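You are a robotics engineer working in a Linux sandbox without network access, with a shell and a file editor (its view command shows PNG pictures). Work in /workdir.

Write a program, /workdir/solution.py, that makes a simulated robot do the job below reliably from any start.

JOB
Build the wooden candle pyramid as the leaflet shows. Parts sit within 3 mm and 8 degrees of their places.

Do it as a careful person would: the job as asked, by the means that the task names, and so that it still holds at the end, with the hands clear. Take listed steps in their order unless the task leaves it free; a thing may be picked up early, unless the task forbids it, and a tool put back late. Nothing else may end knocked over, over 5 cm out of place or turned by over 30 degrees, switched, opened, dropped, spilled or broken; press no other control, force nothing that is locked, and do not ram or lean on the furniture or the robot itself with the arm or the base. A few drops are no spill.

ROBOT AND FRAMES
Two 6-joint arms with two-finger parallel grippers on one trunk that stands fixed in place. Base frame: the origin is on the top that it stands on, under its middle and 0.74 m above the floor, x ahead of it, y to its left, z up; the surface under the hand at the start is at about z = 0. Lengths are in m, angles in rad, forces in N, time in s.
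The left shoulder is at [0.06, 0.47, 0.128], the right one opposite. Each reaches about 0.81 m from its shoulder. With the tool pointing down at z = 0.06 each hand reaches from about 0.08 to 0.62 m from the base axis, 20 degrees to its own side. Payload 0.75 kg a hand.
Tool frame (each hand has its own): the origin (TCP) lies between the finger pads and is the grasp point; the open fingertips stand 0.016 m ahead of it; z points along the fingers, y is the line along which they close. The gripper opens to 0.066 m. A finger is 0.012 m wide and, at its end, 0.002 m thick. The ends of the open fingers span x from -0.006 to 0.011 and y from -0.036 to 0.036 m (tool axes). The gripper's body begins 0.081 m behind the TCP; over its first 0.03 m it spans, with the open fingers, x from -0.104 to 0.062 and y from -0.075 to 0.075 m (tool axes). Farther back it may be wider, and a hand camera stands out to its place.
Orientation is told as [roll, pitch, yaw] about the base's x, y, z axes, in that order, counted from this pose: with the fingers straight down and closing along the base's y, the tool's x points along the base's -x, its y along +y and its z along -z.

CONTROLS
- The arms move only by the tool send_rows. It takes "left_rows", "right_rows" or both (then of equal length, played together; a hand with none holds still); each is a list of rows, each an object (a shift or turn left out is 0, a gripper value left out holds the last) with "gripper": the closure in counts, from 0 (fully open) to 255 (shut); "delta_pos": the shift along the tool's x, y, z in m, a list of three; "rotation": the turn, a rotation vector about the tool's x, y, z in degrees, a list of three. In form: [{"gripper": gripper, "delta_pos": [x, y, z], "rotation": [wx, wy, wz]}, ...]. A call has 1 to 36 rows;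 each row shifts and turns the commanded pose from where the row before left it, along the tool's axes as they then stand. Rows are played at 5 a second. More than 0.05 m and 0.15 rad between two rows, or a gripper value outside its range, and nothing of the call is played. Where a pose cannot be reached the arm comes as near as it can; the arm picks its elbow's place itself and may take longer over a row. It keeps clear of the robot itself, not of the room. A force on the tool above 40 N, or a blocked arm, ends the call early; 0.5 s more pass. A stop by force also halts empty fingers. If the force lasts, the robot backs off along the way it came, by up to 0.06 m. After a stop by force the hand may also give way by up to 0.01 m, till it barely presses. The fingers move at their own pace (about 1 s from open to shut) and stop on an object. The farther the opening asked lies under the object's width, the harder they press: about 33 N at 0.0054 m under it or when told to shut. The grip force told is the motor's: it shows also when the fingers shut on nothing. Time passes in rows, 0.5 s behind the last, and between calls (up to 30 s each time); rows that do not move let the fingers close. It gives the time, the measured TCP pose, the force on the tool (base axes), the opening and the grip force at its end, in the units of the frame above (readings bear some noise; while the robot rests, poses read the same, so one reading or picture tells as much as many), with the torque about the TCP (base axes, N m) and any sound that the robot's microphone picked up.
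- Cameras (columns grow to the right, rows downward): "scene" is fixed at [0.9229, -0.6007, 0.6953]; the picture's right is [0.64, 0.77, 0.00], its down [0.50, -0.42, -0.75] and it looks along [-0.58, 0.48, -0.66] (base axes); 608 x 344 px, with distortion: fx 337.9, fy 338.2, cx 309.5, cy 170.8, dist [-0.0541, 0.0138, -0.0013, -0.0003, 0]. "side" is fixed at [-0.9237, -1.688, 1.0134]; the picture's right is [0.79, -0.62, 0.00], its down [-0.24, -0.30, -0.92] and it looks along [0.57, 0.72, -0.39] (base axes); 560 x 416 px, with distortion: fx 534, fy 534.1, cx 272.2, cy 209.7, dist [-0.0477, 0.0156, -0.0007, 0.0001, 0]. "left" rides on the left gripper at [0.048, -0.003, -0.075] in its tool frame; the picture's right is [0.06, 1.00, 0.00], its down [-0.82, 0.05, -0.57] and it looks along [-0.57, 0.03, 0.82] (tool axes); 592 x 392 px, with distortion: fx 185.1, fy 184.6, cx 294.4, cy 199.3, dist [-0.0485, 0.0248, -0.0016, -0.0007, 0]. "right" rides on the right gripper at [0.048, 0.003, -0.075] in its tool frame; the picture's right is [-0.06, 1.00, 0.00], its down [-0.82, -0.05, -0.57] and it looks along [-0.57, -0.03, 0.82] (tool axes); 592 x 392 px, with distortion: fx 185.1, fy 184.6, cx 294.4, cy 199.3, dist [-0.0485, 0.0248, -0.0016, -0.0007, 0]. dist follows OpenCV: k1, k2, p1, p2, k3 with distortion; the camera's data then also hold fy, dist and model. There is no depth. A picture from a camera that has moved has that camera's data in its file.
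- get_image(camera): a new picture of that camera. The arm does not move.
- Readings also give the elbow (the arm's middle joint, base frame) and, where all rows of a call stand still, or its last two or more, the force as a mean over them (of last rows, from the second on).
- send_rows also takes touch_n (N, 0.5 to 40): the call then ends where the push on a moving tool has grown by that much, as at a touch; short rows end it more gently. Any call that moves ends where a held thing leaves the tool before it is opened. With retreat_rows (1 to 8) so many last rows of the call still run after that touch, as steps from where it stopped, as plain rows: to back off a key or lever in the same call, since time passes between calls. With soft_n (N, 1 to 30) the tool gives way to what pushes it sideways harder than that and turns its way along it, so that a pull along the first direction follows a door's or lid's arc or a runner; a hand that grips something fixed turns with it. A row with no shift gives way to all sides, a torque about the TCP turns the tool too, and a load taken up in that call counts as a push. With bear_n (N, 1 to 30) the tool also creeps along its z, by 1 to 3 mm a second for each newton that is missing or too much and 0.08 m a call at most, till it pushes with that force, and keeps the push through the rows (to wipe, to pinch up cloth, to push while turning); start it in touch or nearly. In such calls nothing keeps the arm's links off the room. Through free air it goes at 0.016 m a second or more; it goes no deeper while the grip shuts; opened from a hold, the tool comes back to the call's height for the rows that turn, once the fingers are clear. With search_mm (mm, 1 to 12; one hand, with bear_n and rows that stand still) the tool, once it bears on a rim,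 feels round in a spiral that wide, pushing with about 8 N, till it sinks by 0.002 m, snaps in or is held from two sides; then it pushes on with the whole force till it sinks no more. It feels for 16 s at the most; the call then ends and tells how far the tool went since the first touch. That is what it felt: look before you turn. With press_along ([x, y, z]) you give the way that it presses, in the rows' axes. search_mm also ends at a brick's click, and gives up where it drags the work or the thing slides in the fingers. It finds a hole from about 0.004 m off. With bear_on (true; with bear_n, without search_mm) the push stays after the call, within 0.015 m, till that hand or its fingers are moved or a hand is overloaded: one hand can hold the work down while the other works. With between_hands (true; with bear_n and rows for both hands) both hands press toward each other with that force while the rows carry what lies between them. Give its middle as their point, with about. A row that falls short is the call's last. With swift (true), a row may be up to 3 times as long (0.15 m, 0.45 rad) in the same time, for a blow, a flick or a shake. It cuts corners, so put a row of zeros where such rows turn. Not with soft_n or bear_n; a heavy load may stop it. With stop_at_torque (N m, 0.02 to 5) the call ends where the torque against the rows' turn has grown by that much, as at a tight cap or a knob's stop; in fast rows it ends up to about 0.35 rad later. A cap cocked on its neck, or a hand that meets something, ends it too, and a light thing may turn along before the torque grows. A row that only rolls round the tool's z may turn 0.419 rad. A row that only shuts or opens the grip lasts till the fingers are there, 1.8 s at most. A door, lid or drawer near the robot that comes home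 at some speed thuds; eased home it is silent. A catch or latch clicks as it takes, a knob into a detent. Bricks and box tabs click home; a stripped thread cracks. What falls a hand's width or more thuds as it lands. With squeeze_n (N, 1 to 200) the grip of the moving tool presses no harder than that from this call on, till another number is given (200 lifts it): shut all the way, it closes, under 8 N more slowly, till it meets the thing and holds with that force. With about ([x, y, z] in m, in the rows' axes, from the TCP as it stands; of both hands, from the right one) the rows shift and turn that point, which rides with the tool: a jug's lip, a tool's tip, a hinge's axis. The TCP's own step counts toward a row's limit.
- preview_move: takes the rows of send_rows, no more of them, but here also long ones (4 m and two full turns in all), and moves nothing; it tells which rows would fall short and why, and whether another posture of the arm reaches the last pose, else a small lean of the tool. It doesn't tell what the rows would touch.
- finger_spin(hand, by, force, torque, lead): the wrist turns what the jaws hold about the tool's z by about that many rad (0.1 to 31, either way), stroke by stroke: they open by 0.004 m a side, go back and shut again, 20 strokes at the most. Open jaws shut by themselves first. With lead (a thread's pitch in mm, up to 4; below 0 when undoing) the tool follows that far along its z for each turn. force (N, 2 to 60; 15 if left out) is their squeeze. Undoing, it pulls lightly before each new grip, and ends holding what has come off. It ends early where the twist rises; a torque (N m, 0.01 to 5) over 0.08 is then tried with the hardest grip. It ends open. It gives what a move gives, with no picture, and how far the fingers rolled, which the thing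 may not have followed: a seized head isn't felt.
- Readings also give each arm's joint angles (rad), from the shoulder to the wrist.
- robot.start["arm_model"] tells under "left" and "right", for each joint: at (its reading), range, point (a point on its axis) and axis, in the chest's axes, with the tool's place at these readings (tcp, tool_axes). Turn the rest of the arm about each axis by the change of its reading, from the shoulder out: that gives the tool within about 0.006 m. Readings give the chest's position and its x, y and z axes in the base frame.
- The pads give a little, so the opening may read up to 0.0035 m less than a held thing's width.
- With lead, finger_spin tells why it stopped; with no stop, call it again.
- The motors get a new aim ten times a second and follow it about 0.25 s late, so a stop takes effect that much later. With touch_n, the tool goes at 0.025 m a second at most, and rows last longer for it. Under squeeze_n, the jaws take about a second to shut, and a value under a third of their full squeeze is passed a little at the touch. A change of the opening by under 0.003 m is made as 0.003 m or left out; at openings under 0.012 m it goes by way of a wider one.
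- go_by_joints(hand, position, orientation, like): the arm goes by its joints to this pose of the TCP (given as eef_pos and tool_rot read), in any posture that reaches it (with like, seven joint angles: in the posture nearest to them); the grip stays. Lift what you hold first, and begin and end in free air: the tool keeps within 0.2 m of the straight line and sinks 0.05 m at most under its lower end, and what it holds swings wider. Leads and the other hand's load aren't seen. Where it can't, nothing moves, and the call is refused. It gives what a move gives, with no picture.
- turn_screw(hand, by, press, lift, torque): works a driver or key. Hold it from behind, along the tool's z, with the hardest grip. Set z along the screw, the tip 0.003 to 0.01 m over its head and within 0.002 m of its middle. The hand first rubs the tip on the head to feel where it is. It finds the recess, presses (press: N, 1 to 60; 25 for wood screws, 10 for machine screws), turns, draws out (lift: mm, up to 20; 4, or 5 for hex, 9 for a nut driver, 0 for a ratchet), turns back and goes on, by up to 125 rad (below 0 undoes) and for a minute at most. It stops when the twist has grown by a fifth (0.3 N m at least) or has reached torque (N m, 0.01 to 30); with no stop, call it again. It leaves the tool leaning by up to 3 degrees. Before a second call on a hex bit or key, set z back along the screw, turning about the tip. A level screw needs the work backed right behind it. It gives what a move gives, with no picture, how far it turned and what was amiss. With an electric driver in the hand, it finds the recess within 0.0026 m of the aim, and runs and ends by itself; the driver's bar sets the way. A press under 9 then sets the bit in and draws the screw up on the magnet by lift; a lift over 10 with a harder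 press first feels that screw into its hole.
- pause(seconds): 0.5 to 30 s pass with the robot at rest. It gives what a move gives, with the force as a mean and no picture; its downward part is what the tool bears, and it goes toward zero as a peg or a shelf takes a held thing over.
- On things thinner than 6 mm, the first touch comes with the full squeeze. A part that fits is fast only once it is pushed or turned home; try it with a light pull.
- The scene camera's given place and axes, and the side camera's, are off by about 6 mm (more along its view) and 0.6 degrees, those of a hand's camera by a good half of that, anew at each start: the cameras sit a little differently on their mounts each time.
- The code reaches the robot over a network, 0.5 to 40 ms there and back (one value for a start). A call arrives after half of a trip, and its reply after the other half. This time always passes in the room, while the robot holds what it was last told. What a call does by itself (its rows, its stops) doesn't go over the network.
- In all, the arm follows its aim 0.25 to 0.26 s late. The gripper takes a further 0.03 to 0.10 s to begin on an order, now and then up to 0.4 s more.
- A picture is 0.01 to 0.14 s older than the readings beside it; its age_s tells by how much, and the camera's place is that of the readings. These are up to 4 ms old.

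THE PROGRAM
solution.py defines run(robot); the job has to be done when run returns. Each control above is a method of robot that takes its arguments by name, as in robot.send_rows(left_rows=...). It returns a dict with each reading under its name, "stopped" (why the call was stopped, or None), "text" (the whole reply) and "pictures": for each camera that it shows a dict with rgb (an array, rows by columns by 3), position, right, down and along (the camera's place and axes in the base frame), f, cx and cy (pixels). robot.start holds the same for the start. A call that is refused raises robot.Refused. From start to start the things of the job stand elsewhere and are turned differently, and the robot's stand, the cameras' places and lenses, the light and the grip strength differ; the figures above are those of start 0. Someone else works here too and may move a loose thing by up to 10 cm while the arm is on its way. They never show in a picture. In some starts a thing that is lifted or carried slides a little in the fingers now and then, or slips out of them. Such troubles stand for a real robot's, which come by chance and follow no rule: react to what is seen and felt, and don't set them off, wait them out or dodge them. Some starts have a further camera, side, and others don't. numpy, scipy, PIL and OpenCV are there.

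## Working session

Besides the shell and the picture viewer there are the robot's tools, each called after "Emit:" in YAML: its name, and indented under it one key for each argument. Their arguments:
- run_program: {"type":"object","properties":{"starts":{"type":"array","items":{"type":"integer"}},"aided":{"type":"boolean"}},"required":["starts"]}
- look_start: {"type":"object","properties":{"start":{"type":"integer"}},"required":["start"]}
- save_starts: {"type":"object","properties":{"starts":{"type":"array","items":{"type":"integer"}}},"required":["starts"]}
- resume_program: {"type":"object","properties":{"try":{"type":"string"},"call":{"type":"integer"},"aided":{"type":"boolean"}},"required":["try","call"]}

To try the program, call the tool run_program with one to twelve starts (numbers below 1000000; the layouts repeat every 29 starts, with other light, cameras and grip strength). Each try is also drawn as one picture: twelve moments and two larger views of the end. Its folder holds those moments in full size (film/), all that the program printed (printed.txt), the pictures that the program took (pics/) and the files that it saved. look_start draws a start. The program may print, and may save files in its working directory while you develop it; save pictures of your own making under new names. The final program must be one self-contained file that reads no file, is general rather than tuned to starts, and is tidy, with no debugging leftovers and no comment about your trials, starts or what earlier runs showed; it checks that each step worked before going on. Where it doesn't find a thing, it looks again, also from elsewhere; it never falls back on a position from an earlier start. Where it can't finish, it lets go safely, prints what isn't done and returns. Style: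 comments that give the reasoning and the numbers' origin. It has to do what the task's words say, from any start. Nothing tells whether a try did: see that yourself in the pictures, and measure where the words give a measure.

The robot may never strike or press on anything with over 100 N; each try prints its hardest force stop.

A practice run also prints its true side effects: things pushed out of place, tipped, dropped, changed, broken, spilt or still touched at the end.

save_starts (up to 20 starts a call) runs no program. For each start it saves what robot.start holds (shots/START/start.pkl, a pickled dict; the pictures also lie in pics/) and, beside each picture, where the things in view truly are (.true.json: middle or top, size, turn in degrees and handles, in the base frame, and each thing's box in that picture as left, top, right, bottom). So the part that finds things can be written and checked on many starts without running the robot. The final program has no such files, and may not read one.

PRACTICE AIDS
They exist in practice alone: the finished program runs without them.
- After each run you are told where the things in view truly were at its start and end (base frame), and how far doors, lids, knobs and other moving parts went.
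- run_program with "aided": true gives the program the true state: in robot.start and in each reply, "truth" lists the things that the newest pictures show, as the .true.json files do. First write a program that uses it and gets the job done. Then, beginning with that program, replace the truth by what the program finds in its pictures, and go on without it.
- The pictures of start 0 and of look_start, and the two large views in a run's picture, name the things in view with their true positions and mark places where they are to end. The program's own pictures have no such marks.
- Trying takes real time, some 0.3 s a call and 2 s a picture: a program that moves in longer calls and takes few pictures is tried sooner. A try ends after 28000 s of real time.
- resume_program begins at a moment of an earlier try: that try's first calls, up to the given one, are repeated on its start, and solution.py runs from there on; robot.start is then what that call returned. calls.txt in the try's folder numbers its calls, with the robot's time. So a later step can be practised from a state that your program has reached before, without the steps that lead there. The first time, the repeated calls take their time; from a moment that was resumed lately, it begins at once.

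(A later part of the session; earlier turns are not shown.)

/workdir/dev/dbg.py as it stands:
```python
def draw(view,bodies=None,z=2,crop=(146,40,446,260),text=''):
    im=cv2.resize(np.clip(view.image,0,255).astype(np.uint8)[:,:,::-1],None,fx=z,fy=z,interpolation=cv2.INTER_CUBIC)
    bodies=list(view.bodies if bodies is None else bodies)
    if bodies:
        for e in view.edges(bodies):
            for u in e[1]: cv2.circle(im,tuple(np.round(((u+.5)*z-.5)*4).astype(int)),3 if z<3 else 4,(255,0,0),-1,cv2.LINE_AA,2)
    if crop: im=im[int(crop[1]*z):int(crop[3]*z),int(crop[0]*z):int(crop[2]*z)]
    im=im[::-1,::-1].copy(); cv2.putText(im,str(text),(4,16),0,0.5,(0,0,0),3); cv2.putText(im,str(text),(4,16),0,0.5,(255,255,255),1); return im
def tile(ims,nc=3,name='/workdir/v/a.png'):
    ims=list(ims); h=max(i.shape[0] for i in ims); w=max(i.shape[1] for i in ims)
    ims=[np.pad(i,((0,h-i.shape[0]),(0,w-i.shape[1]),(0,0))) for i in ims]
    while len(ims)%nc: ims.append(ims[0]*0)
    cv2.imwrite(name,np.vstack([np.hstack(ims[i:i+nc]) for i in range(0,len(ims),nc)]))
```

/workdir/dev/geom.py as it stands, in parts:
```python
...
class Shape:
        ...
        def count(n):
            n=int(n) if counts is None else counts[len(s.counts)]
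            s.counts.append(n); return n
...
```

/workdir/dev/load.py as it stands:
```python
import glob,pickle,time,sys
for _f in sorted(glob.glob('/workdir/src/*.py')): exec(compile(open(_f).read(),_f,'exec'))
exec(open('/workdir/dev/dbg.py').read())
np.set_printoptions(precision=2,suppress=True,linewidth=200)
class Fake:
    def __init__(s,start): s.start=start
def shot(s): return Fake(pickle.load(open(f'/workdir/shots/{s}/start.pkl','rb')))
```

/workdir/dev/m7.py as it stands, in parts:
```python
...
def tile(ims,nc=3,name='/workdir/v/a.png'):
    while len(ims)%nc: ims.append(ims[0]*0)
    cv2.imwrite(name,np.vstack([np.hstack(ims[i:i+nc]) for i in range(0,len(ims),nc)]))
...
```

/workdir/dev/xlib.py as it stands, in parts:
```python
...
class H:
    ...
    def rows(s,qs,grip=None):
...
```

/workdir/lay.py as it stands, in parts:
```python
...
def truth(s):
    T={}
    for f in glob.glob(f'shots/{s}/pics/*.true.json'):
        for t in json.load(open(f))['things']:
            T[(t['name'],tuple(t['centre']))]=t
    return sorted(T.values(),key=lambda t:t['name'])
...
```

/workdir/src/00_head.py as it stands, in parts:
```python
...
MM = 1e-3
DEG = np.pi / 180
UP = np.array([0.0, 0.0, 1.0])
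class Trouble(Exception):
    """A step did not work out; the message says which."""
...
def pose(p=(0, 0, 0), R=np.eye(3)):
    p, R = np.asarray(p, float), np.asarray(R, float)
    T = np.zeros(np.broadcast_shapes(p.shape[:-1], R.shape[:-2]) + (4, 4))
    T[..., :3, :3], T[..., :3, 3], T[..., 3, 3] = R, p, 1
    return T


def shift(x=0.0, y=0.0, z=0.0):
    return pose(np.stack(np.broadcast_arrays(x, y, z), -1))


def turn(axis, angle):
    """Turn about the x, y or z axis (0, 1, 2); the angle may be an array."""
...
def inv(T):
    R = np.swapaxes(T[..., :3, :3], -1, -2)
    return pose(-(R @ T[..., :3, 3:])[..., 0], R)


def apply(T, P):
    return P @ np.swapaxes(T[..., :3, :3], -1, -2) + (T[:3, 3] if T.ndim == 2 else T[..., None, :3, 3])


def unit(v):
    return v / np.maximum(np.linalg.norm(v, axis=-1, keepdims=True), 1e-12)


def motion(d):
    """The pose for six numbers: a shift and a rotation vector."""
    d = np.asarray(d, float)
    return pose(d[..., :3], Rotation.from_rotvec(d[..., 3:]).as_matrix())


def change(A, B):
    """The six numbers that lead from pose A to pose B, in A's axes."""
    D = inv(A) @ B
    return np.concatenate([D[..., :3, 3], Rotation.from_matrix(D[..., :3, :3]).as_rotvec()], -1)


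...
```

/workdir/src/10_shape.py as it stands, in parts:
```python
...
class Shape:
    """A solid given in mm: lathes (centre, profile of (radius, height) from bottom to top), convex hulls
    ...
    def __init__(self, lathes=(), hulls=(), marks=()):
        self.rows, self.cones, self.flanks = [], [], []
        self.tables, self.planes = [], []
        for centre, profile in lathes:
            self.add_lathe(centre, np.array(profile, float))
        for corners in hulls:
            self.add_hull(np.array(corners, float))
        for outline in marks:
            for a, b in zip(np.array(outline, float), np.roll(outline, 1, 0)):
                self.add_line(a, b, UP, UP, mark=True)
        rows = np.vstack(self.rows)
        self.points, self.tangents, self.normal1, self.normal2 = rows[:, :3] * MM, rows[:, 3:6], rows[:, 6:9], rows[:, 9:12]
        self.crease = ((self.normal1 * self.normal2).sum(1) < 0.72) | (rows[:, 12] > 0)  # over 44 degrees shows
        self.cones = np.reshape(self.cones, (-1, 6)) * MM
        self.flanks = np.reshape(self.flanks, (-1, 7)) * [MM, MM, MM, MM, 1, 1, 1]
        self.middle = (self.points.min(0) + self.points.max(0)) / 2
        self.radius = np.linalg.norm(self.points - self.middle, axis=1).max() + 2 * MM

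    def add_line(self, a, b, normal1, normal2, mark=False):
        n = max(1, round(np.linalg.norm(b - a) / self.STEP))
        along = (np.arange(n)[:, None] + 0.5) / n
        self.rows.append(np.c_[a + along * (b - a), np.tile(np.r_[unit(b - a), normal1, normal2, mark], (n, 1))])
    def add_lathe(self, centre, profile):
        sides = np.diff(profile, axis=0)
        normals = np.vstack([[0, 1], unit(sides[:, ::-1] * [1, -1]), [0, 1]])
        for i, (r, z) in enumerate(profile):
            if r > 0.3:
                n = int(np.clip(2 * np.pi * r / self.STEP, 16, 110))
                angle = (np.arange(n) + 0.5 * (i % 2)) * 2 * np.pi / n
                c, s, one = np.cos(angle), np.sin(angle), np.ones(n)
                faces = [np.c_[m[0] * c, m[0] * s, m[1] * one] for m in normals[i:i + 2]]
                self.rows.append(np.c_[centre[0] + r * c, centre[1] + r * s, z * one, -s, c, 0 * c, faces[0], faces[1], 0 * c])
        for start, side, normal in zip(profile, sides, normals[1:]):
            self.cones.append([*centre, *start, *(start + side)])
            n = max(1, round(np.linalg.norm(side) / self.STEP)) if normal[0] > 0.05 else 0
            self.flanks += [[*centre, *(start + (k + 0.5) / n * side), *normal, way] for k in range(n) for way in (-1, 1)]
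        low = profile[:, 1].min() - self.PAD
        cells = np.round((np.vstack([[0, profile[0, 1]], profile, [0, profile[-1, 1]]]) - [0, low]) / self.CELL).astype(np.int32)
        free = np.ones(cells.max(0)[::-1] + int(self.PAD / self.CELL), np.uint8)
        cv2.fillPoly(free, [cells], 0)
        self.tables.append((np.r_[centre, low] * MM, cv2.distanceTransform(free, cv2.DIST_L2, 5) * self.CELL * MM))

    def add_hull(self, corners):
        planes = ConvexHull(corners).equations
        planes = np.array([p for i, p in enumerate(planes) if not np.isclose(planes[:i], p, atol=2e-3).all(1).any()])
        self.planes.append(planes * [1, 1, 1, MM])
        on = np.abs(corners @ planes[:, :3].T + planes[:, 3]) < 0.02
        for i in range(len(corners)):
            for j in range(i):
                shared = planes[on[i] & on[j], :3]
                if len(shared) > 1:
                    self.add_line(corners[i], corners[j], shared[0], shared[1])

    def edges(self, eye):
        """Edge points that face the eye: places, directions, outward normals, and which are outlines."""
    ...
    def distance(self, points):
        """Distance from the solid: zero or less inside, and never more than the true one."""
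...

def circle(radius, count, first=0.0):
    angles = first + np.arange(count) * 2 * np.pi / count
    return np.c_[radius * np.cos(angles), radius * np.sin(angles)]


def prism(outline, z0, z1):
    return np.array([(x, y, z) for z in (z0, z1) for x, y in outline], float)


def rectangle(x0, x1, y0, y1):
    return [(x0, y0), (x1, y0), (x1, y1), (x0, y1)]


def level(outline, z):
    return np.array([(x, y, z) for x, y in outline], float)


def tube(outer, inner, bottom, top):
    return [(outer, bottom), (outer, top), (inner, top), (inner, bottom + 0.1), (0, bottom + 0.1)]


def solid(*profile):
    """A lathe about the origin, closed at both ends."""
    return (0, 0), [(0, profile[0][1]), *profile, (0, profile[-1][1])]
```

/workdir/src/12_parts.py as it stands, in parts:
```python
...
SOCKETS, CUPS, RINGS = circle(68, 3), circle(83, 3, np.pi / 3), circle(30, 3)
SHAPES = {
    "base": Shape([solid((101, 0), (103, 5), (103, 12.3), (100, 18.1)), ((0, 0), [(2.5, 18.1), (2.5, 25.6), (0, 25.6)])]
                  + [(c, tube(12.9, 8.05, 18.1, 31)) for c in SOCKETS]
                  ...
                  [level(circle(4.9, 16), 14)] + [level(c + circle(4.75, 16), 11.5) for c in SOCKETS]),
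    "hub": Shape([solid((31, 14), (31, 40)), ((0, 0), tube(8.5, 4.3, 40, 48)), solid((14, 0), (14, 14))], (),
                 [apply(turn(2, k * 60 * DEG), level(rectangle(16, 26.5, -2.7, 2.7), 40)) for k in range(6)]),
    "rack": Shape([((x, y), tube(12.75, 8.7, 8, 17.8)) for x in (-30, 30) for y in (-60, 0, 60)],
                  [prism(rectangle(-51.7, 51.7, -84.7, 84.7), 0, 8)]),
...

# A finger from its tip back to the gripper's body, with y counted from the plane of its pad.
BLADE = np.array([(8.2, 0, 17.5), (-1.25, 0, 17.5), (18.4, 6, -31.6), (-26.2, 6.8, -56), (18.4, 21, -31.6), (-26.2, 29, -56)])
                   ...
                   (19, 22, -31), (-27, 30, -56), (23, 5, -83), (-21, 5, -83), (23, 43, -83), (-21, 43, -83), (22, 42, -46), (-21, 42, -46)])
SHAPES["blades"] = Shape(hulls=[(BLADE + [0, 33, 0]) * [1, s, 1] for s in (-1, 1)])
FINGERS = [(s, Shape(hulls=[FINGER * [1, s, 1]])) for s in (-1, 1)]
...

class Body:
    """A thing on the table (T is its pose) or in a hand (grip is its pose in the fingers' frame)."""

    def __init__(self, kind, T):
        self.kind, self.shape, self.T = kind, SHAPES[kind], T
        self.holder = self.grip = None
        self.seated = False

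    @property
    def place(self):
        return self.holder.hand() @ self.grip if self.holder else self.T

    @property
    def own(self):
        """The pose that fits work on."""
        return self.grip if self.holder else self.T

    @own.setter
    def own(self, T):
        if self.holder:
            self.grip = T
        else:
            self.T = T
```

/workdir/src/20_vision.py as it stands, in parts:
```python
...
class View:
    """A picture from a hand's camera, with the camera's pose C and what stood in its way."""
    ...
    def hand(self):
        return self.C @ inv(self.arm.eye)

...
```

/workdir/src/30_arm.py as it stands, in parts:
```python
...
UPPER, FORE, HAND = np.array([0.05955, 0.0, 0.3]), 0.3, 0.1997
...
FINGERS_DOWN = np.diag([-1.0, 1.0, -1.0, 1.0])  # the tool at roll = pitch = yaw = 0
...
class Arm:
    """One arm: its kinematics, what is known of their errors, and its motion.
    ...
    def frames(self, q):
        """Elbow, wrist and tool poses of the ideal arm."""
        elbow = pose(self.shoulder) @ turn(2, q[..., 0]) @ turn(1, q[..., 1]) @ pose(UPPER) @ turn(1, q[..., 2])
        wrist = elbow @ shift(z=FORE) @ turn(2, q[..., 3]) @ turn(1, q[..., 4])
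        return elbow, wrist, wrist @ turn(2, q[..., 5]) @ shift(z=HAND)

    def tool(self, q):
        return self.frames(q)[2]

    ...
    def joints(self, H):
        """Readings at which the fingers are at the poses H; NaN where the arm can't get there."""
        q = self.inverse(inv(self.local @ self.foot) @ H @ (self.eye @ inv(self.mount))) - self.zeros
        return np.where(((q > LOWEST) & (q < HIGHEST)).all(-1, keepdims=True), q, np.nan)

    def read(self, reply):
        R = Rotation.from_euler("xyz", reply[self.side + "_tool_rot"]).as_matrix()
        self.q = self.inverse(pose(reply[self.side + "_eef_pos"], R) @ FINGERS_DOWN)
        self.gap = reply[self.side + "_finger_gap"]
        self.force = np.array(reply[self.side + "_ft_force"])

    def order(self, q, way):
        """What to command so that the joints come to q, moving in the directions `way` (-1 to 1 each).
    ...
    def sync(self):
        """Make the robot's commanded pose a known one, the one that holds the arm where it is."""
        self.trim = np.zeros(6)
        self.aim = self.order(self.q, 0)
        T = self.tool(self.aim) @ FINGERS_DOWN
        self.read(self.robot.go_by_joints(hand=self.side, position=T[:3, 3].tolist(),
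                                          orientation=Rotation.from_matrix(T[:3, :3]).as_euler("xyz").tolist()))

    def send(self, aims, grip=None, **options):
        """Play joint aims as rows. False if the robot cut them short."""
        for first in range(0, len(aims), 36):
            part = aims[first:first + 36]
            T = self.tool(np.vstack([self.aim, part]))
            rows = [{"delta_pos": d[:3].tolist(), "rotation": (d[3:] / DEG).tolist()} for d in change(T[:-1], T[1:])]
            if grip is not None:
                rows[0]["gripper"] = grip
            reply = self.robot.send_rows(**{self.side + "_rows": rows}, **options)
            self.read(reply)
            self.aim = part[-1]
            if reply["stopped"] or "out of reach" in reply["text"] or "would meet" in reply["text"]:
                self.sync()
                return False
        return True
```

View /workdir/v/a.png

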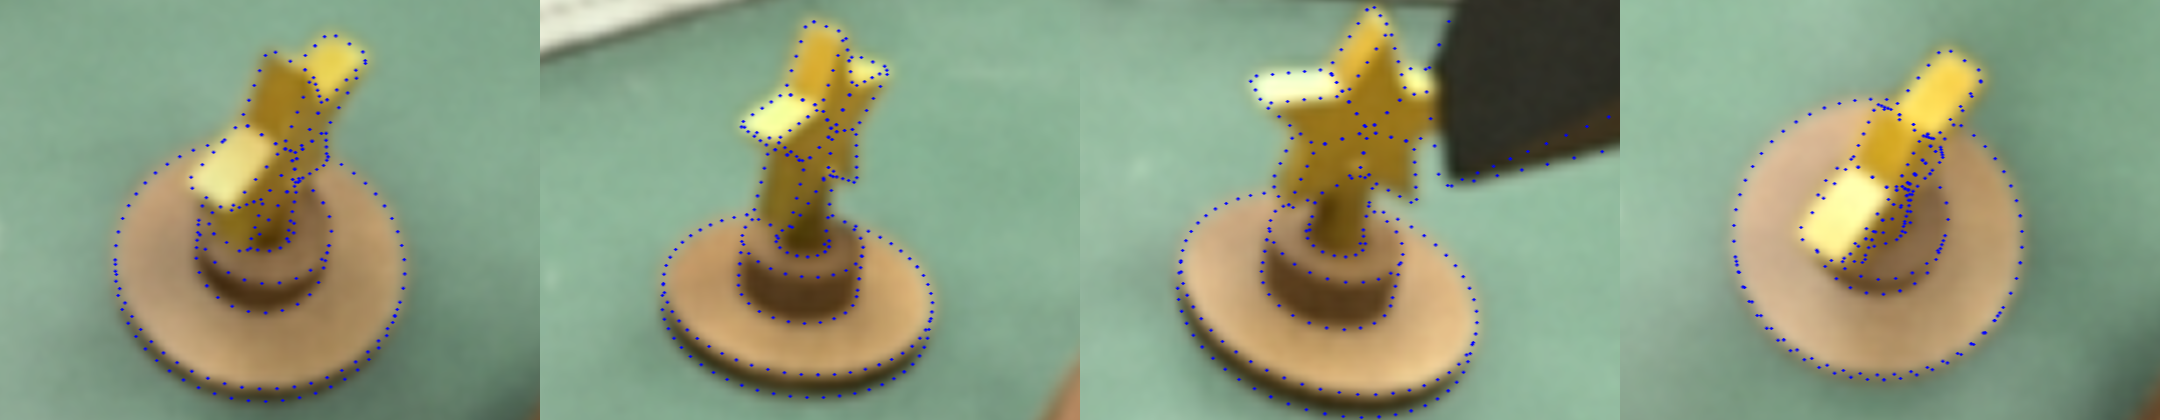

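```bash
cd /workdir && cat > /tmp/s2.py <<'E'
exec(open('/workdir/dev/load.py').read())
ims=[]
for s in (0,3,5,12,14,21):
    st=shot(s).start['pictures']
    ims.append(cv2.resize(st['scene']['rgb'][:,:,::-1],None,fx=1.1,fy=1.1))
n=0
for s in range(40):
    st=shot(s).start['pictures']
    if 'side' in st and n<3:
        ims.append(cv2.resize(st['side']['rgb'][90:290,110:460,::-1],(668,378),interpolation=cv2.INTER_CUBIC)); n+=1
ims=[np.clip(i*(110/i.mean()),0,255).astype(np.uint8) for i in ims]
tile(ims,3)
E
python3 /tmp/s2.py
```

```text
(no output)
```

View /workdir/v/a.png

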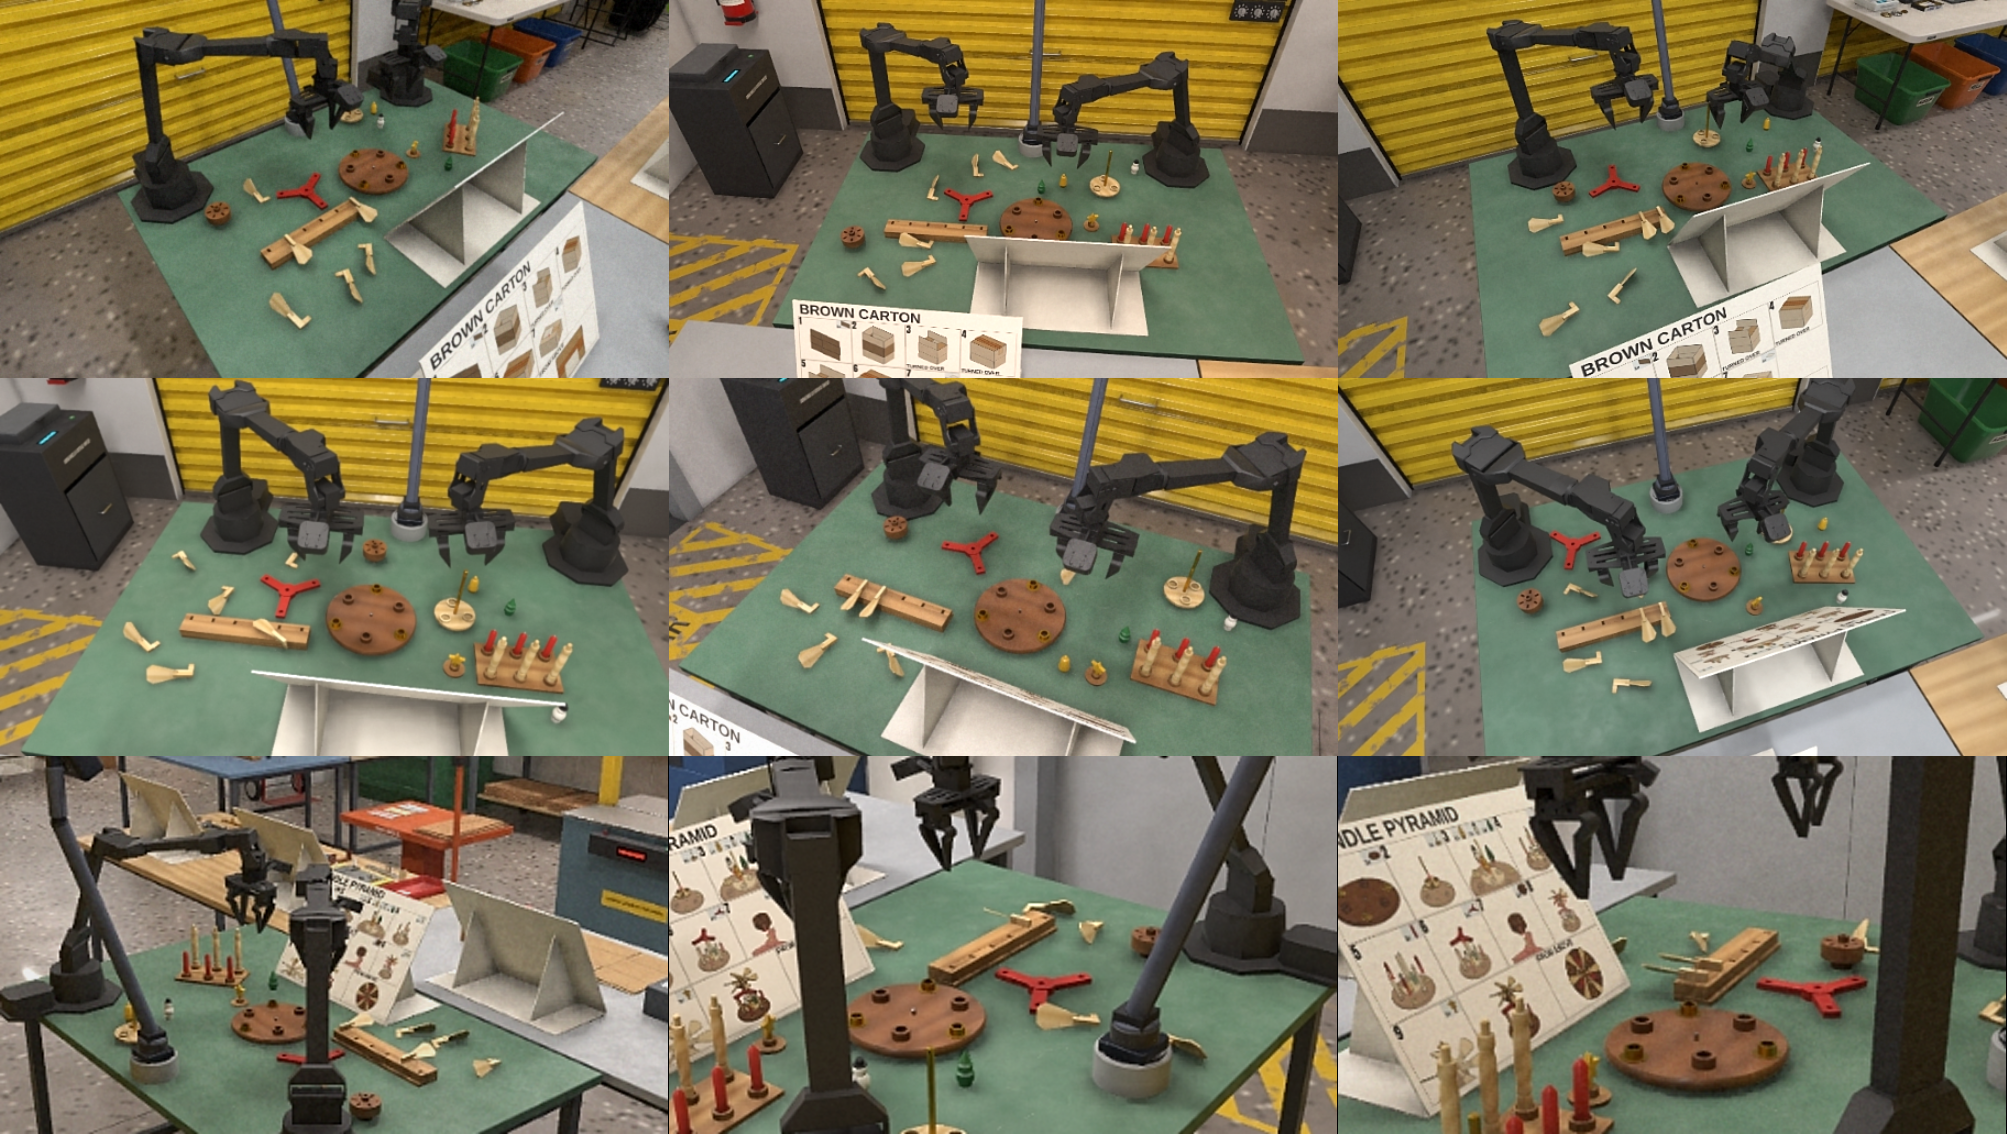

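```bash
cd /workdir && df -h /workdir | tail -1 && python3 - <<'E'
import re
s=open('src/10_shape.py').read()
s=s.replace('''        self.rows, self.cones, self.flanks = [], [], []
        self.tables, self.planes = [], []
        for centre, profile in lathes:
            self.add_lathe(centre, np.array(profile, float))
        for corners in hulls:
            self.add_hull(np.array(corners, float))
''','''        self.rows, self.cones, self.flanks = [], [], []
        self.tables, self.planes, self.faces = [], [], []
        for centre, profile in lathes:
            self.add_lathe(centre, np.array(profile, float))
        first = len(self.rows)
        for corners in hulls:
            self.add_hull(np.array(corners, float))
        for k, line in enumerate(self.rows[first:], first):  # an edge is none where another piece covers one of its faces
            at, step = line[:, :3], 0.4 * (line[:, 6:9] - line[:, 9:12])
            self.rows[k] = line[(self.distance((at + step) * MM) > 0) & (self.distance((at - step) * MM) > 0)]
''')
s=s.replace('''        self.radius = np.linalg.norm(self.points - self.middle, axis=1).max() + 2 * MM
''','''        self.radius = np.linalg.norm(self.points - self.middle, axis=1).max() + 2 * MM
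        self.surface = np.vstack([self.points, np.vstack(self.faces) * MM])
        self.corners = np.array(np.meshgrid(*zip(self.surface.min(0), self.surface.max(0)))).reshape(3, -1).T
        self.skin = thinned(self.surface, 5 * MM)
''')
s=s.replace('''            self.flanks += [[*centre''','''            for r, z in np.linspace(start, start + side, 2 + int(np.linalg.norm(side) / 3)):
                self.faces.append(level(centre + circle(r, 3 + int(2 * r)), z))
            self.flanks += [[*centre''')
s=s.replace('''        planes = ConvexHull(corners).equations
        planes = np.array([p for i, p in enumerate(planes) if not np.isclose(planes[:i], p, atol=2e-3).all(1).any()])
''','''        hull = ConvexHull(corners)
        for triangle in corners[hull.simplices]:
            n = 1 + min(40, int(np.ptp(triangle, axis=0).max() / 3))
            self.faces.append(np.array([(i, j, n - i - j) for i in range(n + 1) for j in range(n + 1 - i)]) @ triangle / n)
        planes = np.array([p for i, p in enumerate(hull.equations) if not np.isclose(hull.equations[:i], p, atol=2e-3).all(1).any()])
''')
s=s.replace('''def circle(radius''','''def thinned(points, spacing):
    """The first point in each cell of a grid."""
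    return points[np.unique(np.floor(points / spacing), axis=0, return_index=True)[1]]


def circle(radius''')
open('src/10_shape.py','w').write(s)

s=open('src/12_parts.py').read()
a=s.index('    "hub": Shape'); b=s.index('    "rack": Shape')
s=s[:a]+'''    "hub": Shape([solid((9, 0), (9, 16), (31, 16), (31, 38)), ((0, 0), tube(8, 4.1, 38, 48))], (),
                 [apply(turn(2, k * 60 * DEG), level(rectangle(15.9, 26.15, -2.6, 2.6), 38)) for k in range(6)]),
    # A vane's origin lies on its peg's axis, in the underside of its bar; x leads out along the blade.
    "vane": Shape(hulls=[np.vstack([prism(rectangle(-5, 5, -2.4, 2.4), -16, 0), level(rectangle(-3.7, 3.7, -1.3, 1.3), -18)]),
                         prism(rectangle(-5, 33.7, -3.85, 3.85), 0, 14), apply(PITCH, prism(BLADE, -1.3, 1.3))]),
    "star": Shape([solid((3.7, 0), (3.7, 23))], [apply(shift(z=30.4) @ turn(1, k * 72 * DEG), RAY) for k in range(5)]),
    "holder": Shape([solid((22, 0), (22, 4.3)), ((0, 0), tube(9.7, 4.3, 4.3, 13.2))]),
    "rail": Shape((), [prism(rectangle(-12, 36, -141, 141), 8, 26), prism(rectangle(-14, 36, -141, 141), 0, 8)],
                  [level(rectangle(-5.5, 5.5, y - 3.3, y + 3.3), 26) for y in range(-125, 126, 50)]),
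    "leaflet": Shape(hulls=[[(x, y, z) for y in (-200, 200) for x, z in ((0, 0), (5, 0), (130, 262), (135, 262))],
                            prism(rectangle(5, 190, -200, 200), 0, 4)]),
'''+s[b:]
s=s.replace('''SHAPES = {
''','''BLADE = [(23.9, -7), (73.8, -19.9), (84.7, -12), (84.7, 12), (73.8, 19.9), (23.9, 7)]
PITCH = shift(z=8.1) @ turn(0, 28.5 * DEG)  # the blade's plane in its vane
RAY = np.array([(x, y, z) for y in (-3.3, 3.3) for x, z in ((0, 0), (4.4, 6.07), (0, 16.8), (-4.4, 6.07))])
SHAPES = {
''')
a=s.index('# A finger from its tip'); b=s.index('class Body')
s=s[:a]+'''# The hand, in the fingers' frame. A finger's y counts from the plane of its pad: TIP is the outline that
# its own camera sees, FINGER holds all of it.
TIP = np.array([(8.2, 0, 17.5), (-1.25, 0, 17.5), (18.4, 6, -31.6), (-26.2, 6.8, -56), (18.4, 21, -31.6), (-26.2, 29, -56)])
FINGER = np.array([(8.6, -0.4, 18), (-1.7, -0.4, 18), (8.6, 2.6, 18), (-1.7, 2.6, 18), (19, 5.5, -31), (-27, 6, -56),
                   (19, 22, -31), (-27, 30, -56), (23, 5, -83), (-21, 5, -83), (23, 43, -83), (-21, 43, -83), (22, 42, -46), (-21, 42, -46)])
SHAPES["tips"] = Shape(hulls=[(TIP + [0, 33, 0]) * [1, s, 1] for s in (-1, 1)])
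FINGERS = [(s, Shape(hulls=[FINGER * [1, s, 1]])) for s in (-1, 1)]
PALM = Shape(hulls=[prism(rectangle(-35, 35, -75, 75), -111, -81), prism(rectangle(-40, 30, -35, 35), -225, -111),
                    prism(rectangle(-104, 0, -24, 24), -135, -81), prism(rectangle(0, 62, -20, 20), -110, -78)])
LINK = Shape([solid((40, -30), (40, 330))])            # upper arm or forearm, along z
FOOT = Shape([solid((105, 0), (105, 15), (80, 20), (80, 160))])
MAST = Shape([solid((50, 0), (50, 75), (30, 80), (30, 700))])


'''+s[b:]
open('src/12_parts.py','w').write(s)
s=open('src/20_vision.py').read().replace('"blades"','"tips"'); open('src/20_vision.py','w').write(s)
E
cat > /tmp/s3.py <<'E'
t0=__import__('time').time()
exec(open('/workdir/dev/load.py').read())
print(time.time()-t0)
for k,s in SHAPES.items(): print(k,len(s.points),len(s.skin),end='; ')
# mast & feet from the scene/side cameras
def proj(p,P):
    R=np.array([p['right'],p['down'],p['along']]); X=(P-np.array(p['position']))@R.T
    K=np.array([[p['f'],0,p['cx']],[0,p['fy'],p['cy']],[0,0,1]])
    return cv2.projectPoints(X,np.zeros(3),np.zeros(3),K,np.array(p['dist'],float))[0][:,0]
ims=[]
for s,c in((3,'scene'),(12,'scene'),(0,'side'),(21,'scene')):
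    r=shot(s); p=r.start['pictures'][c]; im=np.clip(cv2.resize(p['rgb'][:,:,::-1],None,fx=1.6,fy=1.6)*1.8,0,255).astype(np.uint8)
    items=[(MAST,shift(-0.06,0,0))]
    for sd in('left','right'):
        A=Arm(r,sd); H=A.hand(); items+=[(PALM,H),(FOOT,shift(0.06,0.47*A.sign))]+[(f,H@shift(y=k*0.033)) for k,f in FINGERS]
    for sh,T in items:
        e=sh.edges(apply(inv(T),np.array(p['position'])))
        for u in proj(p,apply(T,e[0][e[3]])):
            if np.abs(u).max()<2000: cv2.circle(im,tuple((u*1.6).astype(int)),0,(255,0,255),-1)
    ims.append(im[:550])
tile(ims,2)
E
python3 /tmp/s3.py
```

```text
/dev/vda        252G  2.0G   80G   3% /
0.5226161479949951
base 1276 3456; turntable 630 838; tree 183 149; snowman 232 159; bell 210 138; pillar 196 264; candle 64 167; yoke 672 708; hub 342 506; vane 275 216; star 147 76; holder 190 112; rail 769 1780; leaflet 1570 5302; rack 1084 1832; tips 444 510; 
```

View /workdir/v/a.png

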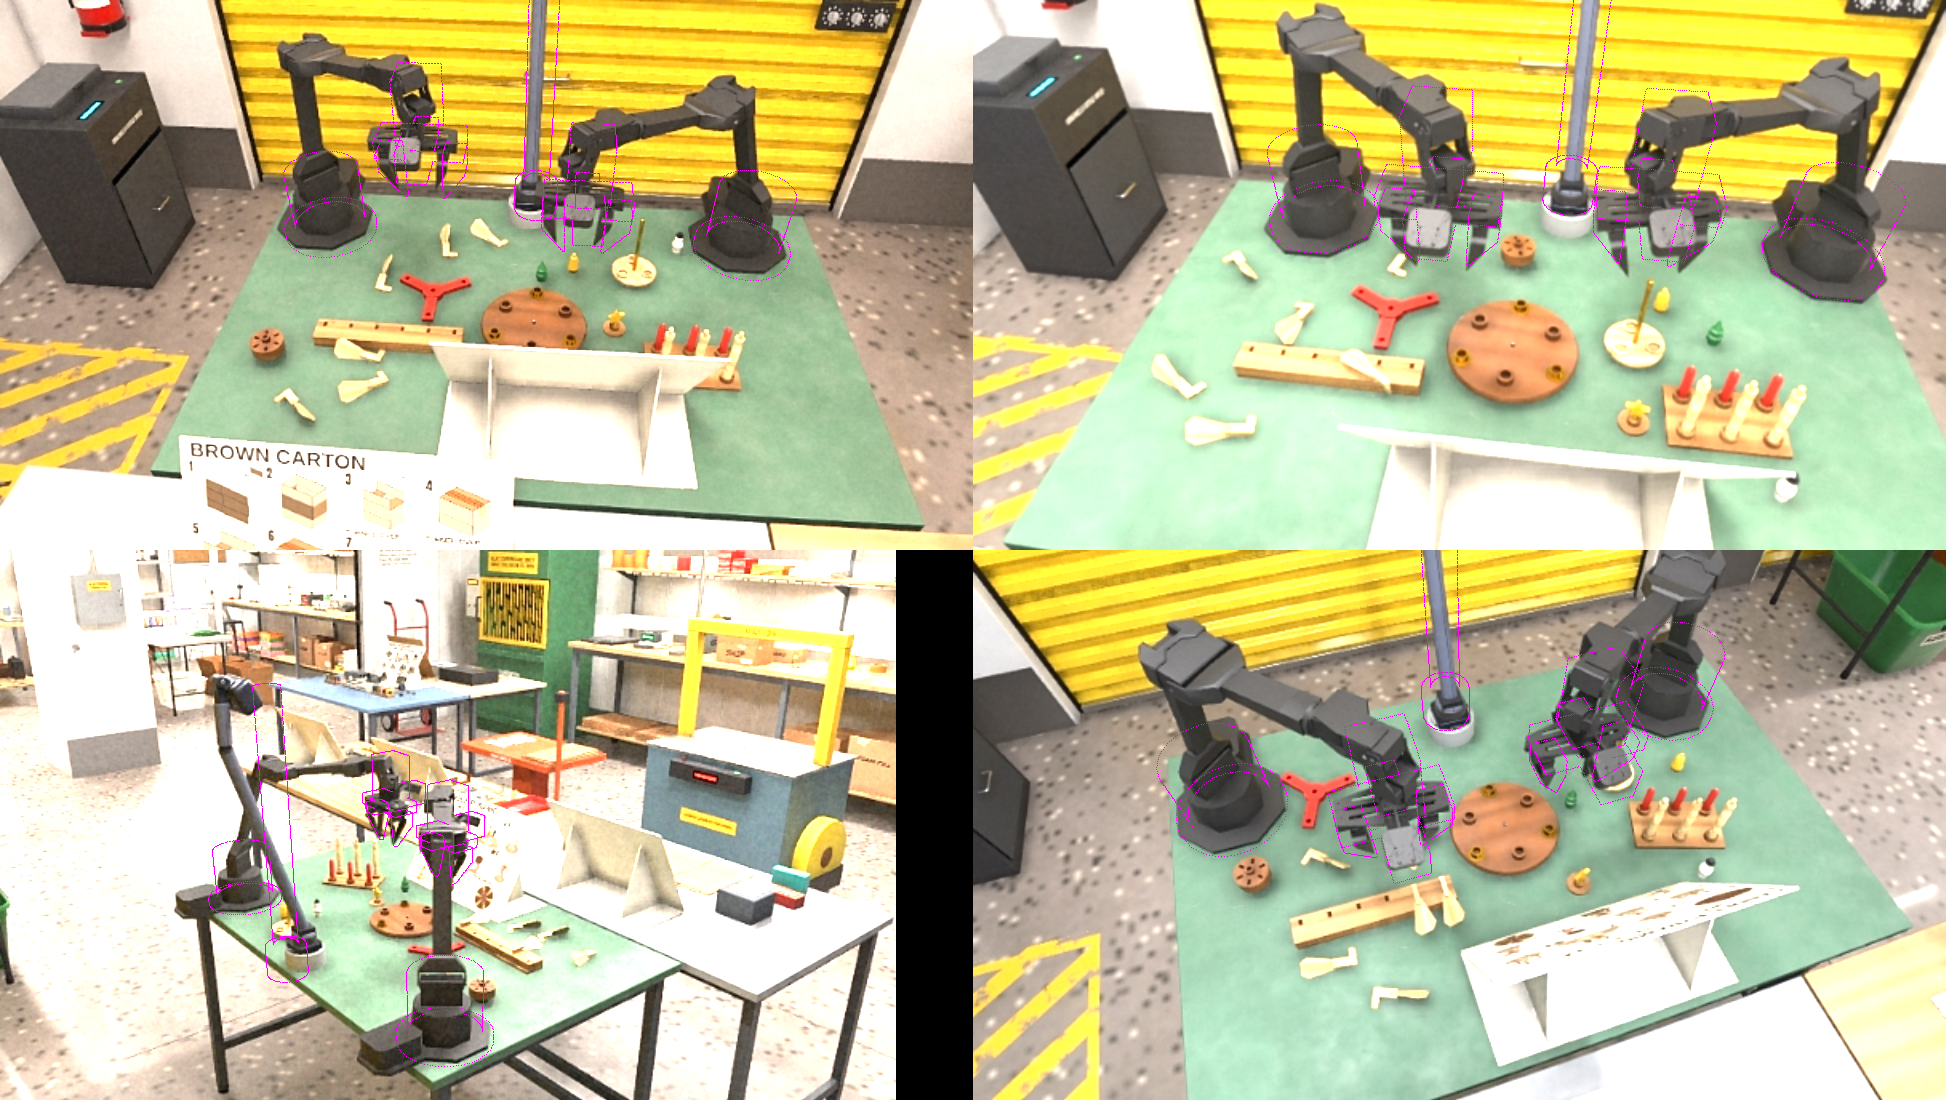

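```bash
cd /workdir && python3 - <<'E'
s=open('src/12_parts.py').read()
a=s.index('PALM = '); b=s.index('class Body')
s=s[:a]+'''PALM = Shape([solid((42, -235), (42, -111))],
             [prism(rectangle(-35, 35, -75, 75), -111, -81), prism(rectangle(-104, 0, -24, 24), -135, -81),
              prism(rectangle(0, 62, -20, 20), -110, -78)])
LINK = Shape([solid((40, -30), (40, 330))])  # an upper arm or a forearm, along z
FOOT = Shape([solid((105, 0), (105, 15), (80, 20), (80, 160))], [prism(rectangle(-215, 0, -60, 60), 0, 60)])
MAST = Shape([solid((50, 0), (50, 60), (30, 80), (30, 600))])


'''+s[b:]
open('src/12_parts.py','w').write(s)

s=open('src/30_arm.py').read()
s=s.replace('''    def send(self, aims''','''    def solids(self):
        """The arm as an obstacle: shapes with their poses."""
        elbow, wrist, _ = (self.foot @ T for T in self.frames(self.q + self.zeros))
        upper = elbow @ turn(1, np.arctan2(UPPER[0], UPPER[2]) - self.q[2] - self.zeros[2]) @ shift(z=-FORE)
        H = self.hand()
        return [(LINK, upper), (LINK, elbow), (PALM, H)] + [(shape, H @ shift(y=s * self.gap / 2)) for s, shape in FINGERS]

    def send(self, aims''')
s+='''
    def follow(self, path, **options):
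        """Move through these joints, one row each, and come to rest at the last."""
        steps = np.diff(np.vstack([self.q, path]), axis=0)
        way = np.clip((steps + np.vstack([steps[1:], steps[-1:]])) / 0.003, -1, 1)
        aims = self.order(np.asarray(path), way)
        return self.send(np.vstack([aims, aims[-1], self.order(path[-1], 0.5 * way[-1])]), **options)

    def swing(self, stops, **options):
        """Go from one joint vector to the next, at up to 0.035 m and 0.12 rad a row, easing into each."""
        path, here = [], self.q
        for q in stops:
            T = self.tool(np.linspace(here, q, 13))
            steps = change(T[:-1], T[1:])
            rows = 12 * max(np.linalg.norm(steps[:, :3], axis=1).max() / 0.035, np.linalg.norm(steps[:, 3:], axis=1).max() / 0.12)
            pace = np.r_[0.5, np.ones(int(rows)), 0.6, 0.3, 0.1]
            path += list(here + np.outer(np.cumsum(pace) / pace.sum(), q - here))
            here = q
        self.trim = np.zeros(6)
        return self.follow(path, **options)

    def line(self, A, B, step):
        """Joints along the straight way from hand pose A to B, at most `step` apart; NaN where it can't be."""
        d = change(A, B)
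        n = 1 + int(max(np.linalg.norm(d[:3]), 0.12 * np.linalg.norm(d[3:])) / step)
        return self.joints(A @ motion(np.outer(np.arange(1, n + 1) / n, d)))

    def glide(self, H, step=8 * MM, **options):
        path = self.line(self.hand(), H, step)
        if np.isnan(path).any():
            raise Trouble(f"the {self.side} arm can't reach")
        return self.follow(path, **options)

    def settle(self, H, within=0.5 * MM, step=8 * MM):
        """Glide to H, then take up what friction leaves of the way."""
        self.glide(H, step)
        for _ in range(3):
            if np.linalg.norm(self.hand()[:3, 3] - H[:3, 3]) < within:
                break
            q = self.joints(H)
            self.trim = np.clip(self.trim + 0.4 * (q - self.q), -0.006, 0.006)
            self.follow([q])

    def grip(self, gap, rows=3, **options):
        """Open or shut the fingers where the arm stands; 0.262 mm a count."""
        self.send(np.tile(self.aim, (rows, 1)), grip=counts(gap), **options)


def counts(gap):
    return int(np.clip(round((0.066 - gap) / 0.000261), 0, 255)) if gap > 0 else 255
'''
open('src/30_arm.py','w').write(s)
E
cat > src/40_space.py <<'E'
# ---------------------------------------------------------------------------- keeping clear

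def spheres():
    """Spheres (centre, radius) on one finger and on the rest of the hand, finest at the fingertip."""
    finger = FINGERS[1][1].surface
    tip = finger[:, 2] > -12 * MM
    fine, coarse, palm = thinned(finger[tip], 4.5 * MM), thinned(finger[~tip], 13 * MM), thinned(PALM.surface, 26 * MM)
    return (np.vstack([np.c_[fine, np.zeros(len(fine))], np.c_[coarse, np.full(len(coarse), 2 * MM)]]),
            np.c_[palm, np.full(len(palm), 6 * MM)])


FINGER_SPHERES, PALM_SPHERES = spheres()
FIXTURES = [(FOOT, shift(0.06, 0.47)), (FOOT, shift(0.06, -0.47)), (MAST, shift(-0.04) @ turn(1, -0.15))]
AMPLE = 30 * MM  # clearances are not told apart beyond this


def hand_spheres(gap):
    finger = FINGER_SPHERES + [0, gap / 2, 0, 0]
    return np.vstack([finger, finger * [1, -1, 1, 1], PALM_SPHERES])


def least_distance(points, radii, solids, table=True):
    """For each set of spheres (first axis), how near it comes to the solids or the table."""
    best = np.minimum((points[..., 2] - radii).min(1), AMPLE) if table else np.full(len(points), AMPLE)
    low, high = points.min(1) - radii.max() - AMPLE, points.max(1) + radii.max() + AMPLE
    for shape, T in solids:
        box = apply(T, shape.corners)
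        sets = np.flatnonzero(((low < box.max(0)) & (high > box.min(0))).all(1) & (best > 0))
        if len(sets):
            P = apply(inv(T), points[sets].reshape(-1, 3)).reshape(len(sets), -1, 3)
            beyond = np.maximum(shape.corners[0] - P, P - shape.corners[-1]).max(2) - radii
            i, j = np.nonzero(beyond < best[sets, None])
            np.minimum.at(best, sets[i], np.maximum(shape.distance(P[i, j]), beyond[i, j] + radii[j]) - radii[j])
    return best


class Space:
    """The two arms among the things on the table."""

    def __init__(self, robot):
        self.robot = robot
        self.arms = [Arm(robot, "left"), Arm(robot, "right")]
        self.bodies = []
        self.unseen = []  # solids that stand for whatever has not been looked at yet

    def other(self, arm):
        return self.arms[arm is self.arms[0]]

    def solids(self, arm, skip=()):
        """What is in the arm's way; skip may name bodies and the other arm."""
        other = self.other(arm)
        return (FIXTURES + self.unseen + ([] if other in skip else other.solids())
                + [(b.shape, b.place) for b in self.bodies if b.holder is not arm and b not in skip and b.holder not in skip])

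    def clearance(self, arm, Q, gap=None, skip=(), load=True):
        """How near the arm, at each of the joint vectors Q, comes to anything; with load, what it holds counts."""
        shape = hand_spheres(arm.gap if gap is None else gap)
        if load and arm.held:
            skin = apply(arm.held.grip, thinned(arm.held.shape.skin, 7 * MM))
            shape = np.vstack([shape, np.c_[skin, np.zeros(len(skin))]])
        elbow, wrist, _ = (T[:, None, :3, 3] for T in arm.frames(Q + arm.zeros))
        share = np.linspace(0, 1, 9)[:, None]
        links = np.hstack([elbow + share * (wrist - elbow), elbow + share[1:4] * (arm.shoulder - elbow)])
        return least_distance(np.hstack([apply(arm.hand(Q), shape[:, :3]), links]),
                              np.r_[shape[:, 3], np.full(links.shape[1], 0.04)], self.solids(arm, skip))

    def route(self, arm, goal, gap=None, margin=15 * MM):
        """Joint stops from where the arm is to the goal, or None. The margin allows for the arm's lag; it
        shrinks toward ends that lie closer to something themselves."""
        start = arm.q
        ends = arm.hand(np.array([start, goal]))[:, :3, 3]
        room = 0.7 * self.clearance(arm, np.array([start, goal]), gap) - 0.5 * MM

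        def length(a, b):
            T = arm.tool(np.linspace(a, b, 5))
            steps = change(T[:-1], T[1:])
            return np.linalg.norm(steps[:, :3], axis=1).sum() + 0.12 * np.linalg.norm(steps[:, 3:], axis=1).sum()

        def free(a, b):
            Q = np.linspace(a, b, 2 + int(length(a, b) / 0.012))
            away = np.linalg.norm(arm.hand(Q)[:, None, :3, 3] - ends, axis=2)
            need = np.minimum((room + 0.2 * away).min(1), margin)
            return all((self.clearance(arm, Q[k::4], gap) > need[k::4]).all() for k in (2, 0, 1, 3) if len(Q[k::4]))

        def exits(q):
            """The joints themselves and those reached from them by rising or drawing back, nearest first."""
            H, found = arm.hand(q), [q]
            for far in (0.05, 0.1, 0.16, 0.24):
                inward = unit((arm.shoulder - H[:3, 3]) * [1, 1, 0])
                ways = np.array([UP, -H[:3, 2], unit(UP + inward), inward, *unit(UP + RANDOM.normal(size=(2, 3)))])
                found += [p for p in arm.joints(pose(far * ways) @ H) if np.isfinite(p).all() and free(q, p)]
            return found

        if free(start, goal):
            return [goal]
        outs, ins = exits(start), exits(goal)
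        pairs = sorted(((a, b) for a in outs for b in ins), key=lambda p: length(start, p[0]) + length(*p) + length(p[1], goal))
        ways = [[a, b] for a, b in pairs[1:25]]
        for a, b in pairs[:60:2]:  # by way of a folded posture, high above everything
            middle = (a + b) / 2
            middle[1:3] = RANDOM.uniform([-0.9, 0.9], [-0.1, 1.7])
            ways.append([a, middle, b])
        for way in ways + [[a, np.r_[a[0], -0.8, 1.4, a[3:]], np.r_[b[0], -0.8, 1.4, b[3:]], b] for a, b in pairs[::5]]:
            if all(free(a, b) for a, b in zip(way, way[1:])):
                return [q for q in way if q is not start and q is not goal] + [goal]
        return None

    def travel(self, arm, goal, gap=None):
        """Go to these joints, opening or closing empty fingers to `gap` on the way. False if no way is free."""
        stops = self.route(arm, goal, None if gap is None else max(gap, arm.gap))
        if stops is None:
            return False
        if not arm.swing(stops, grip=None if gap is None else counts(gap)):
            raise Trouble(f"the {arm.side} arm was stopped on its way")
        return True

    def look(self, arm):
        picture = self.robot.get_image(camera=arm.side)["pictures"][arm.side]
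        return View(arm, picture, self.bodies, self.other(arm))
E
cat > dev/rec.py <<'E'


# ---- dev overlay: recorder
import pickle, time, traceback
class Rec:
    def __init__(s, robot):
        s.r = robot; s.start = robot.start; s.Refused = robot.Refused; s.log = []; s.n = 0; s.truth = robot.start.get('truth'); s.t0 = time.time()
    def __getattr__(s, name):
        def call(**kw):
            s.n += 1
            rep = getattr(s.r, name)(**kw)
            if rep.get('truth'): s.truth = rep['truth']
            if name != 'get_image': s.last = rep
            if rep.get('stopped'): print(s.n, 'STOPPED', rep['stopped'])
            s.log.append(dict(n=s.n, name=name, rep={k: ({c: {a: b for a, b in p.items() if a != 'rgb'} for c, p in v.items()} if k == 'pictures' else v) for k, v in rep.items()}))
            return rep
        return call
    def save(s, **extra):
        pickle.dump(dict(start=s.start, log=s.log, **extra), open('log.pkl', 'wb'))
E
cat > dev/x6.py <<'E'

def survey_poses(arm):
    for out, tilt, z, headings in ((0.42, 22, 0.23, (-65, -35, -5, 22)), (0.24, 2, 0.23, (10, -30, -70, -105))):
        for h in headings:
            yield pose(arm.shoulder * [1, 1, 0]) @ turn(2, arm.sign * h * DEG) @ shift(out, 0, z) @ turn(1, -tilt * DEG) @ FINGERS_DOWN

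def run(robot):
    robot = Rec(robot); S = Space(robot); tags = {}
    S.unseen = [(Shape(hulls=[prism(rectangle(-200, 800, -800, 800), 0, 160), [(x, y, z) for y in (-400, 400) for x, z in ((480, 0), (800, 0), (610, 270), (800, 270))]]), np.eye(4))]
    b = [t for t in robot.truth if 'base' in t['name']]
    centre = np.array(b[0]['centre']) if b else np.array([0.29, 0, 0.02])
    try:
        for arm in S.arms: arm.sync()
        for arm in S.arms[::1]:
            q = arm.joints(list(survey_poses(arm))[5]); print(S.travel(arm, q), end=' ')
        for arm in S.arms:
            for H in list(survey_poses(arm))[::-1][:4][::1] + list(survey_poses(arm))[:4][::-1]:
                q = arm.joints(H)
                if np.isfinite(q).all() and S.clearance(arm, q[None])[0] > 0.01 and S.travel(arm, q):
                    S.look(arm); tags[robot.n] = 'survey'
                else: print('skip', H[:3, 3].round(2), end=' ')
            rng = np.random.default_rng(0); n = 3000
            az = rng.uniform(-np.pi, np.pi, n); el = rng.uniform(35, 88, n) * DEG; d = rng.uniform(0.22, 0.34, n)
            C = pose(centre) @ turn(2, az) @ turn(1, np.pi / 2 + el) @ turn(2, rng.normal(np.pi / 2, 0.5, n)) @ shift(z=-d) @ turn(0, -rng.uniform(0.1, 0.4, n))
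            Q = arm.joints(C @ inv(arm.eye)); Q = Q[np.isfinite(Q).all(1)]
            Q = Q[(Q[:, 4] > 0.4) & (np.abs(Q[:, 5]) < 2.2) & (np.abs(Q[:, 3]) < 1.6)][:400]
            Q = Q[S.clearance(arm, Q) > 0.012]; print(len(Q), end=' ')
            chosen = [Q[0]]
            while len(chosen) < 9:
                chosen.append(Q[np.min([np.linalg.norm((Q - c) * [2, 2, 2, 1, 1, 0.7], axis=1) for c in chosen], 0).argmax()])
            while chosen:
                q = chosen.pop(int(np.argmin([np.abs(c - arm.q).max() for c in chosen])))
                if S.travel(arm, q): S.look(arm); tags[robot.n] = 'cal'
                else: print('noroute', end=' ')
            S.travel(arm, arm.joints(list(survey_poses(arm))[5]))
    except Exception:
        traceback.print_exc()
    print('real', round(time.time() - robot.t0), 'cpu', round(time.process_time()), 'calls', robot.n)
    robot.save(tags=tags)
E
cat > dev/simrobot.py <<'E'
# kinematic stand-in for dry runs: no pictures
class Sim:
    class Refused(Exception): pass
    def __init__(s,n):
        s.start=dict(shot(n).start); sys.path.insert(0,'/workdir'); import lay,os; os.chdir('/workdir'); s.start['truth']=lay.truth(n); os.chdir('/tmp')
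        s.T={sd:pose(s.start[sd+'_eef_pos'],Rotation.from_euler('xyz',s.start[sd+'_tool_rot']).as_matrix())@FINGERS_DOWN for sd in('left','right')}; s.gap=dict(left=.066,right=.066); s.rows=0
    def rep(s):
        r=dict(stopped=None,text='',clock=s.rows*.2)
        for sd,T in s.T.items():
            r.update({sd+'_eef_pos':T[:3,3].tolist(),sd+'_tool_rot':Rotation.from_matrix((T@FINGERS_DOWN)[:3,:3]).as_euler('xyz').tolist(),sd+'_finger_gap':s.gap[sd],sd+'_ft_force':[0,0,0]})
        return r
    def go_by_joints(s,hand,position,orientation):
        s.T[hand]=pose(position,Rotation.from_euler('xyz',orientation).as_matrix())@FINGERS_DOWN; return s.rep()
    def send_rows(s,**kw):
        for sd in s.T:
            for r in kw.get(sd+'_rows',[]):
                assert np.linalg.norm(r['delta_pos'])<0.05 and np.linalg.norm(r['rotation'])*DEG<0.15,r
                s.T[sd]=s.T[sd]@motion(np.r_[r['delta_pos'],np.array(r['rotation'])*DEG]); s.rows+=1
                if 'gripper' in r: s.gap[sd]=max(0,.066-r['gripper']*.000261)
        return s.rep()
    def get_image(s,camera): return dict(pictures={camera:s.start['pictures'][camera]},stopped=None,text='')
E
cat > /tmp/s4.py <<'E'
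exec(open('/workdir/dev/load.py').read())
for f in('rec','x6','simrobot'): exec(compile(open(f'/workdir/dev/{f}.py').read(),f,'exec'))
for n in(0,3,5,12):
    r=Sim(n); run(r); print(r.rows)
E
python3 /tmp/s4.py
```

```text
True True 142 117 real 1 cpu 1 calls 74
528
True True 125 113 real 1 cpu 2 calls 75
501
True True 75 152 real 1 cpu 3 calls 75
515
True True 67 159 real 1 cpu 3 calls 74
534
```

```bash
cd /workdir && ./mk dev/rec.py dev/x6.py
```

```text
(no output)
```

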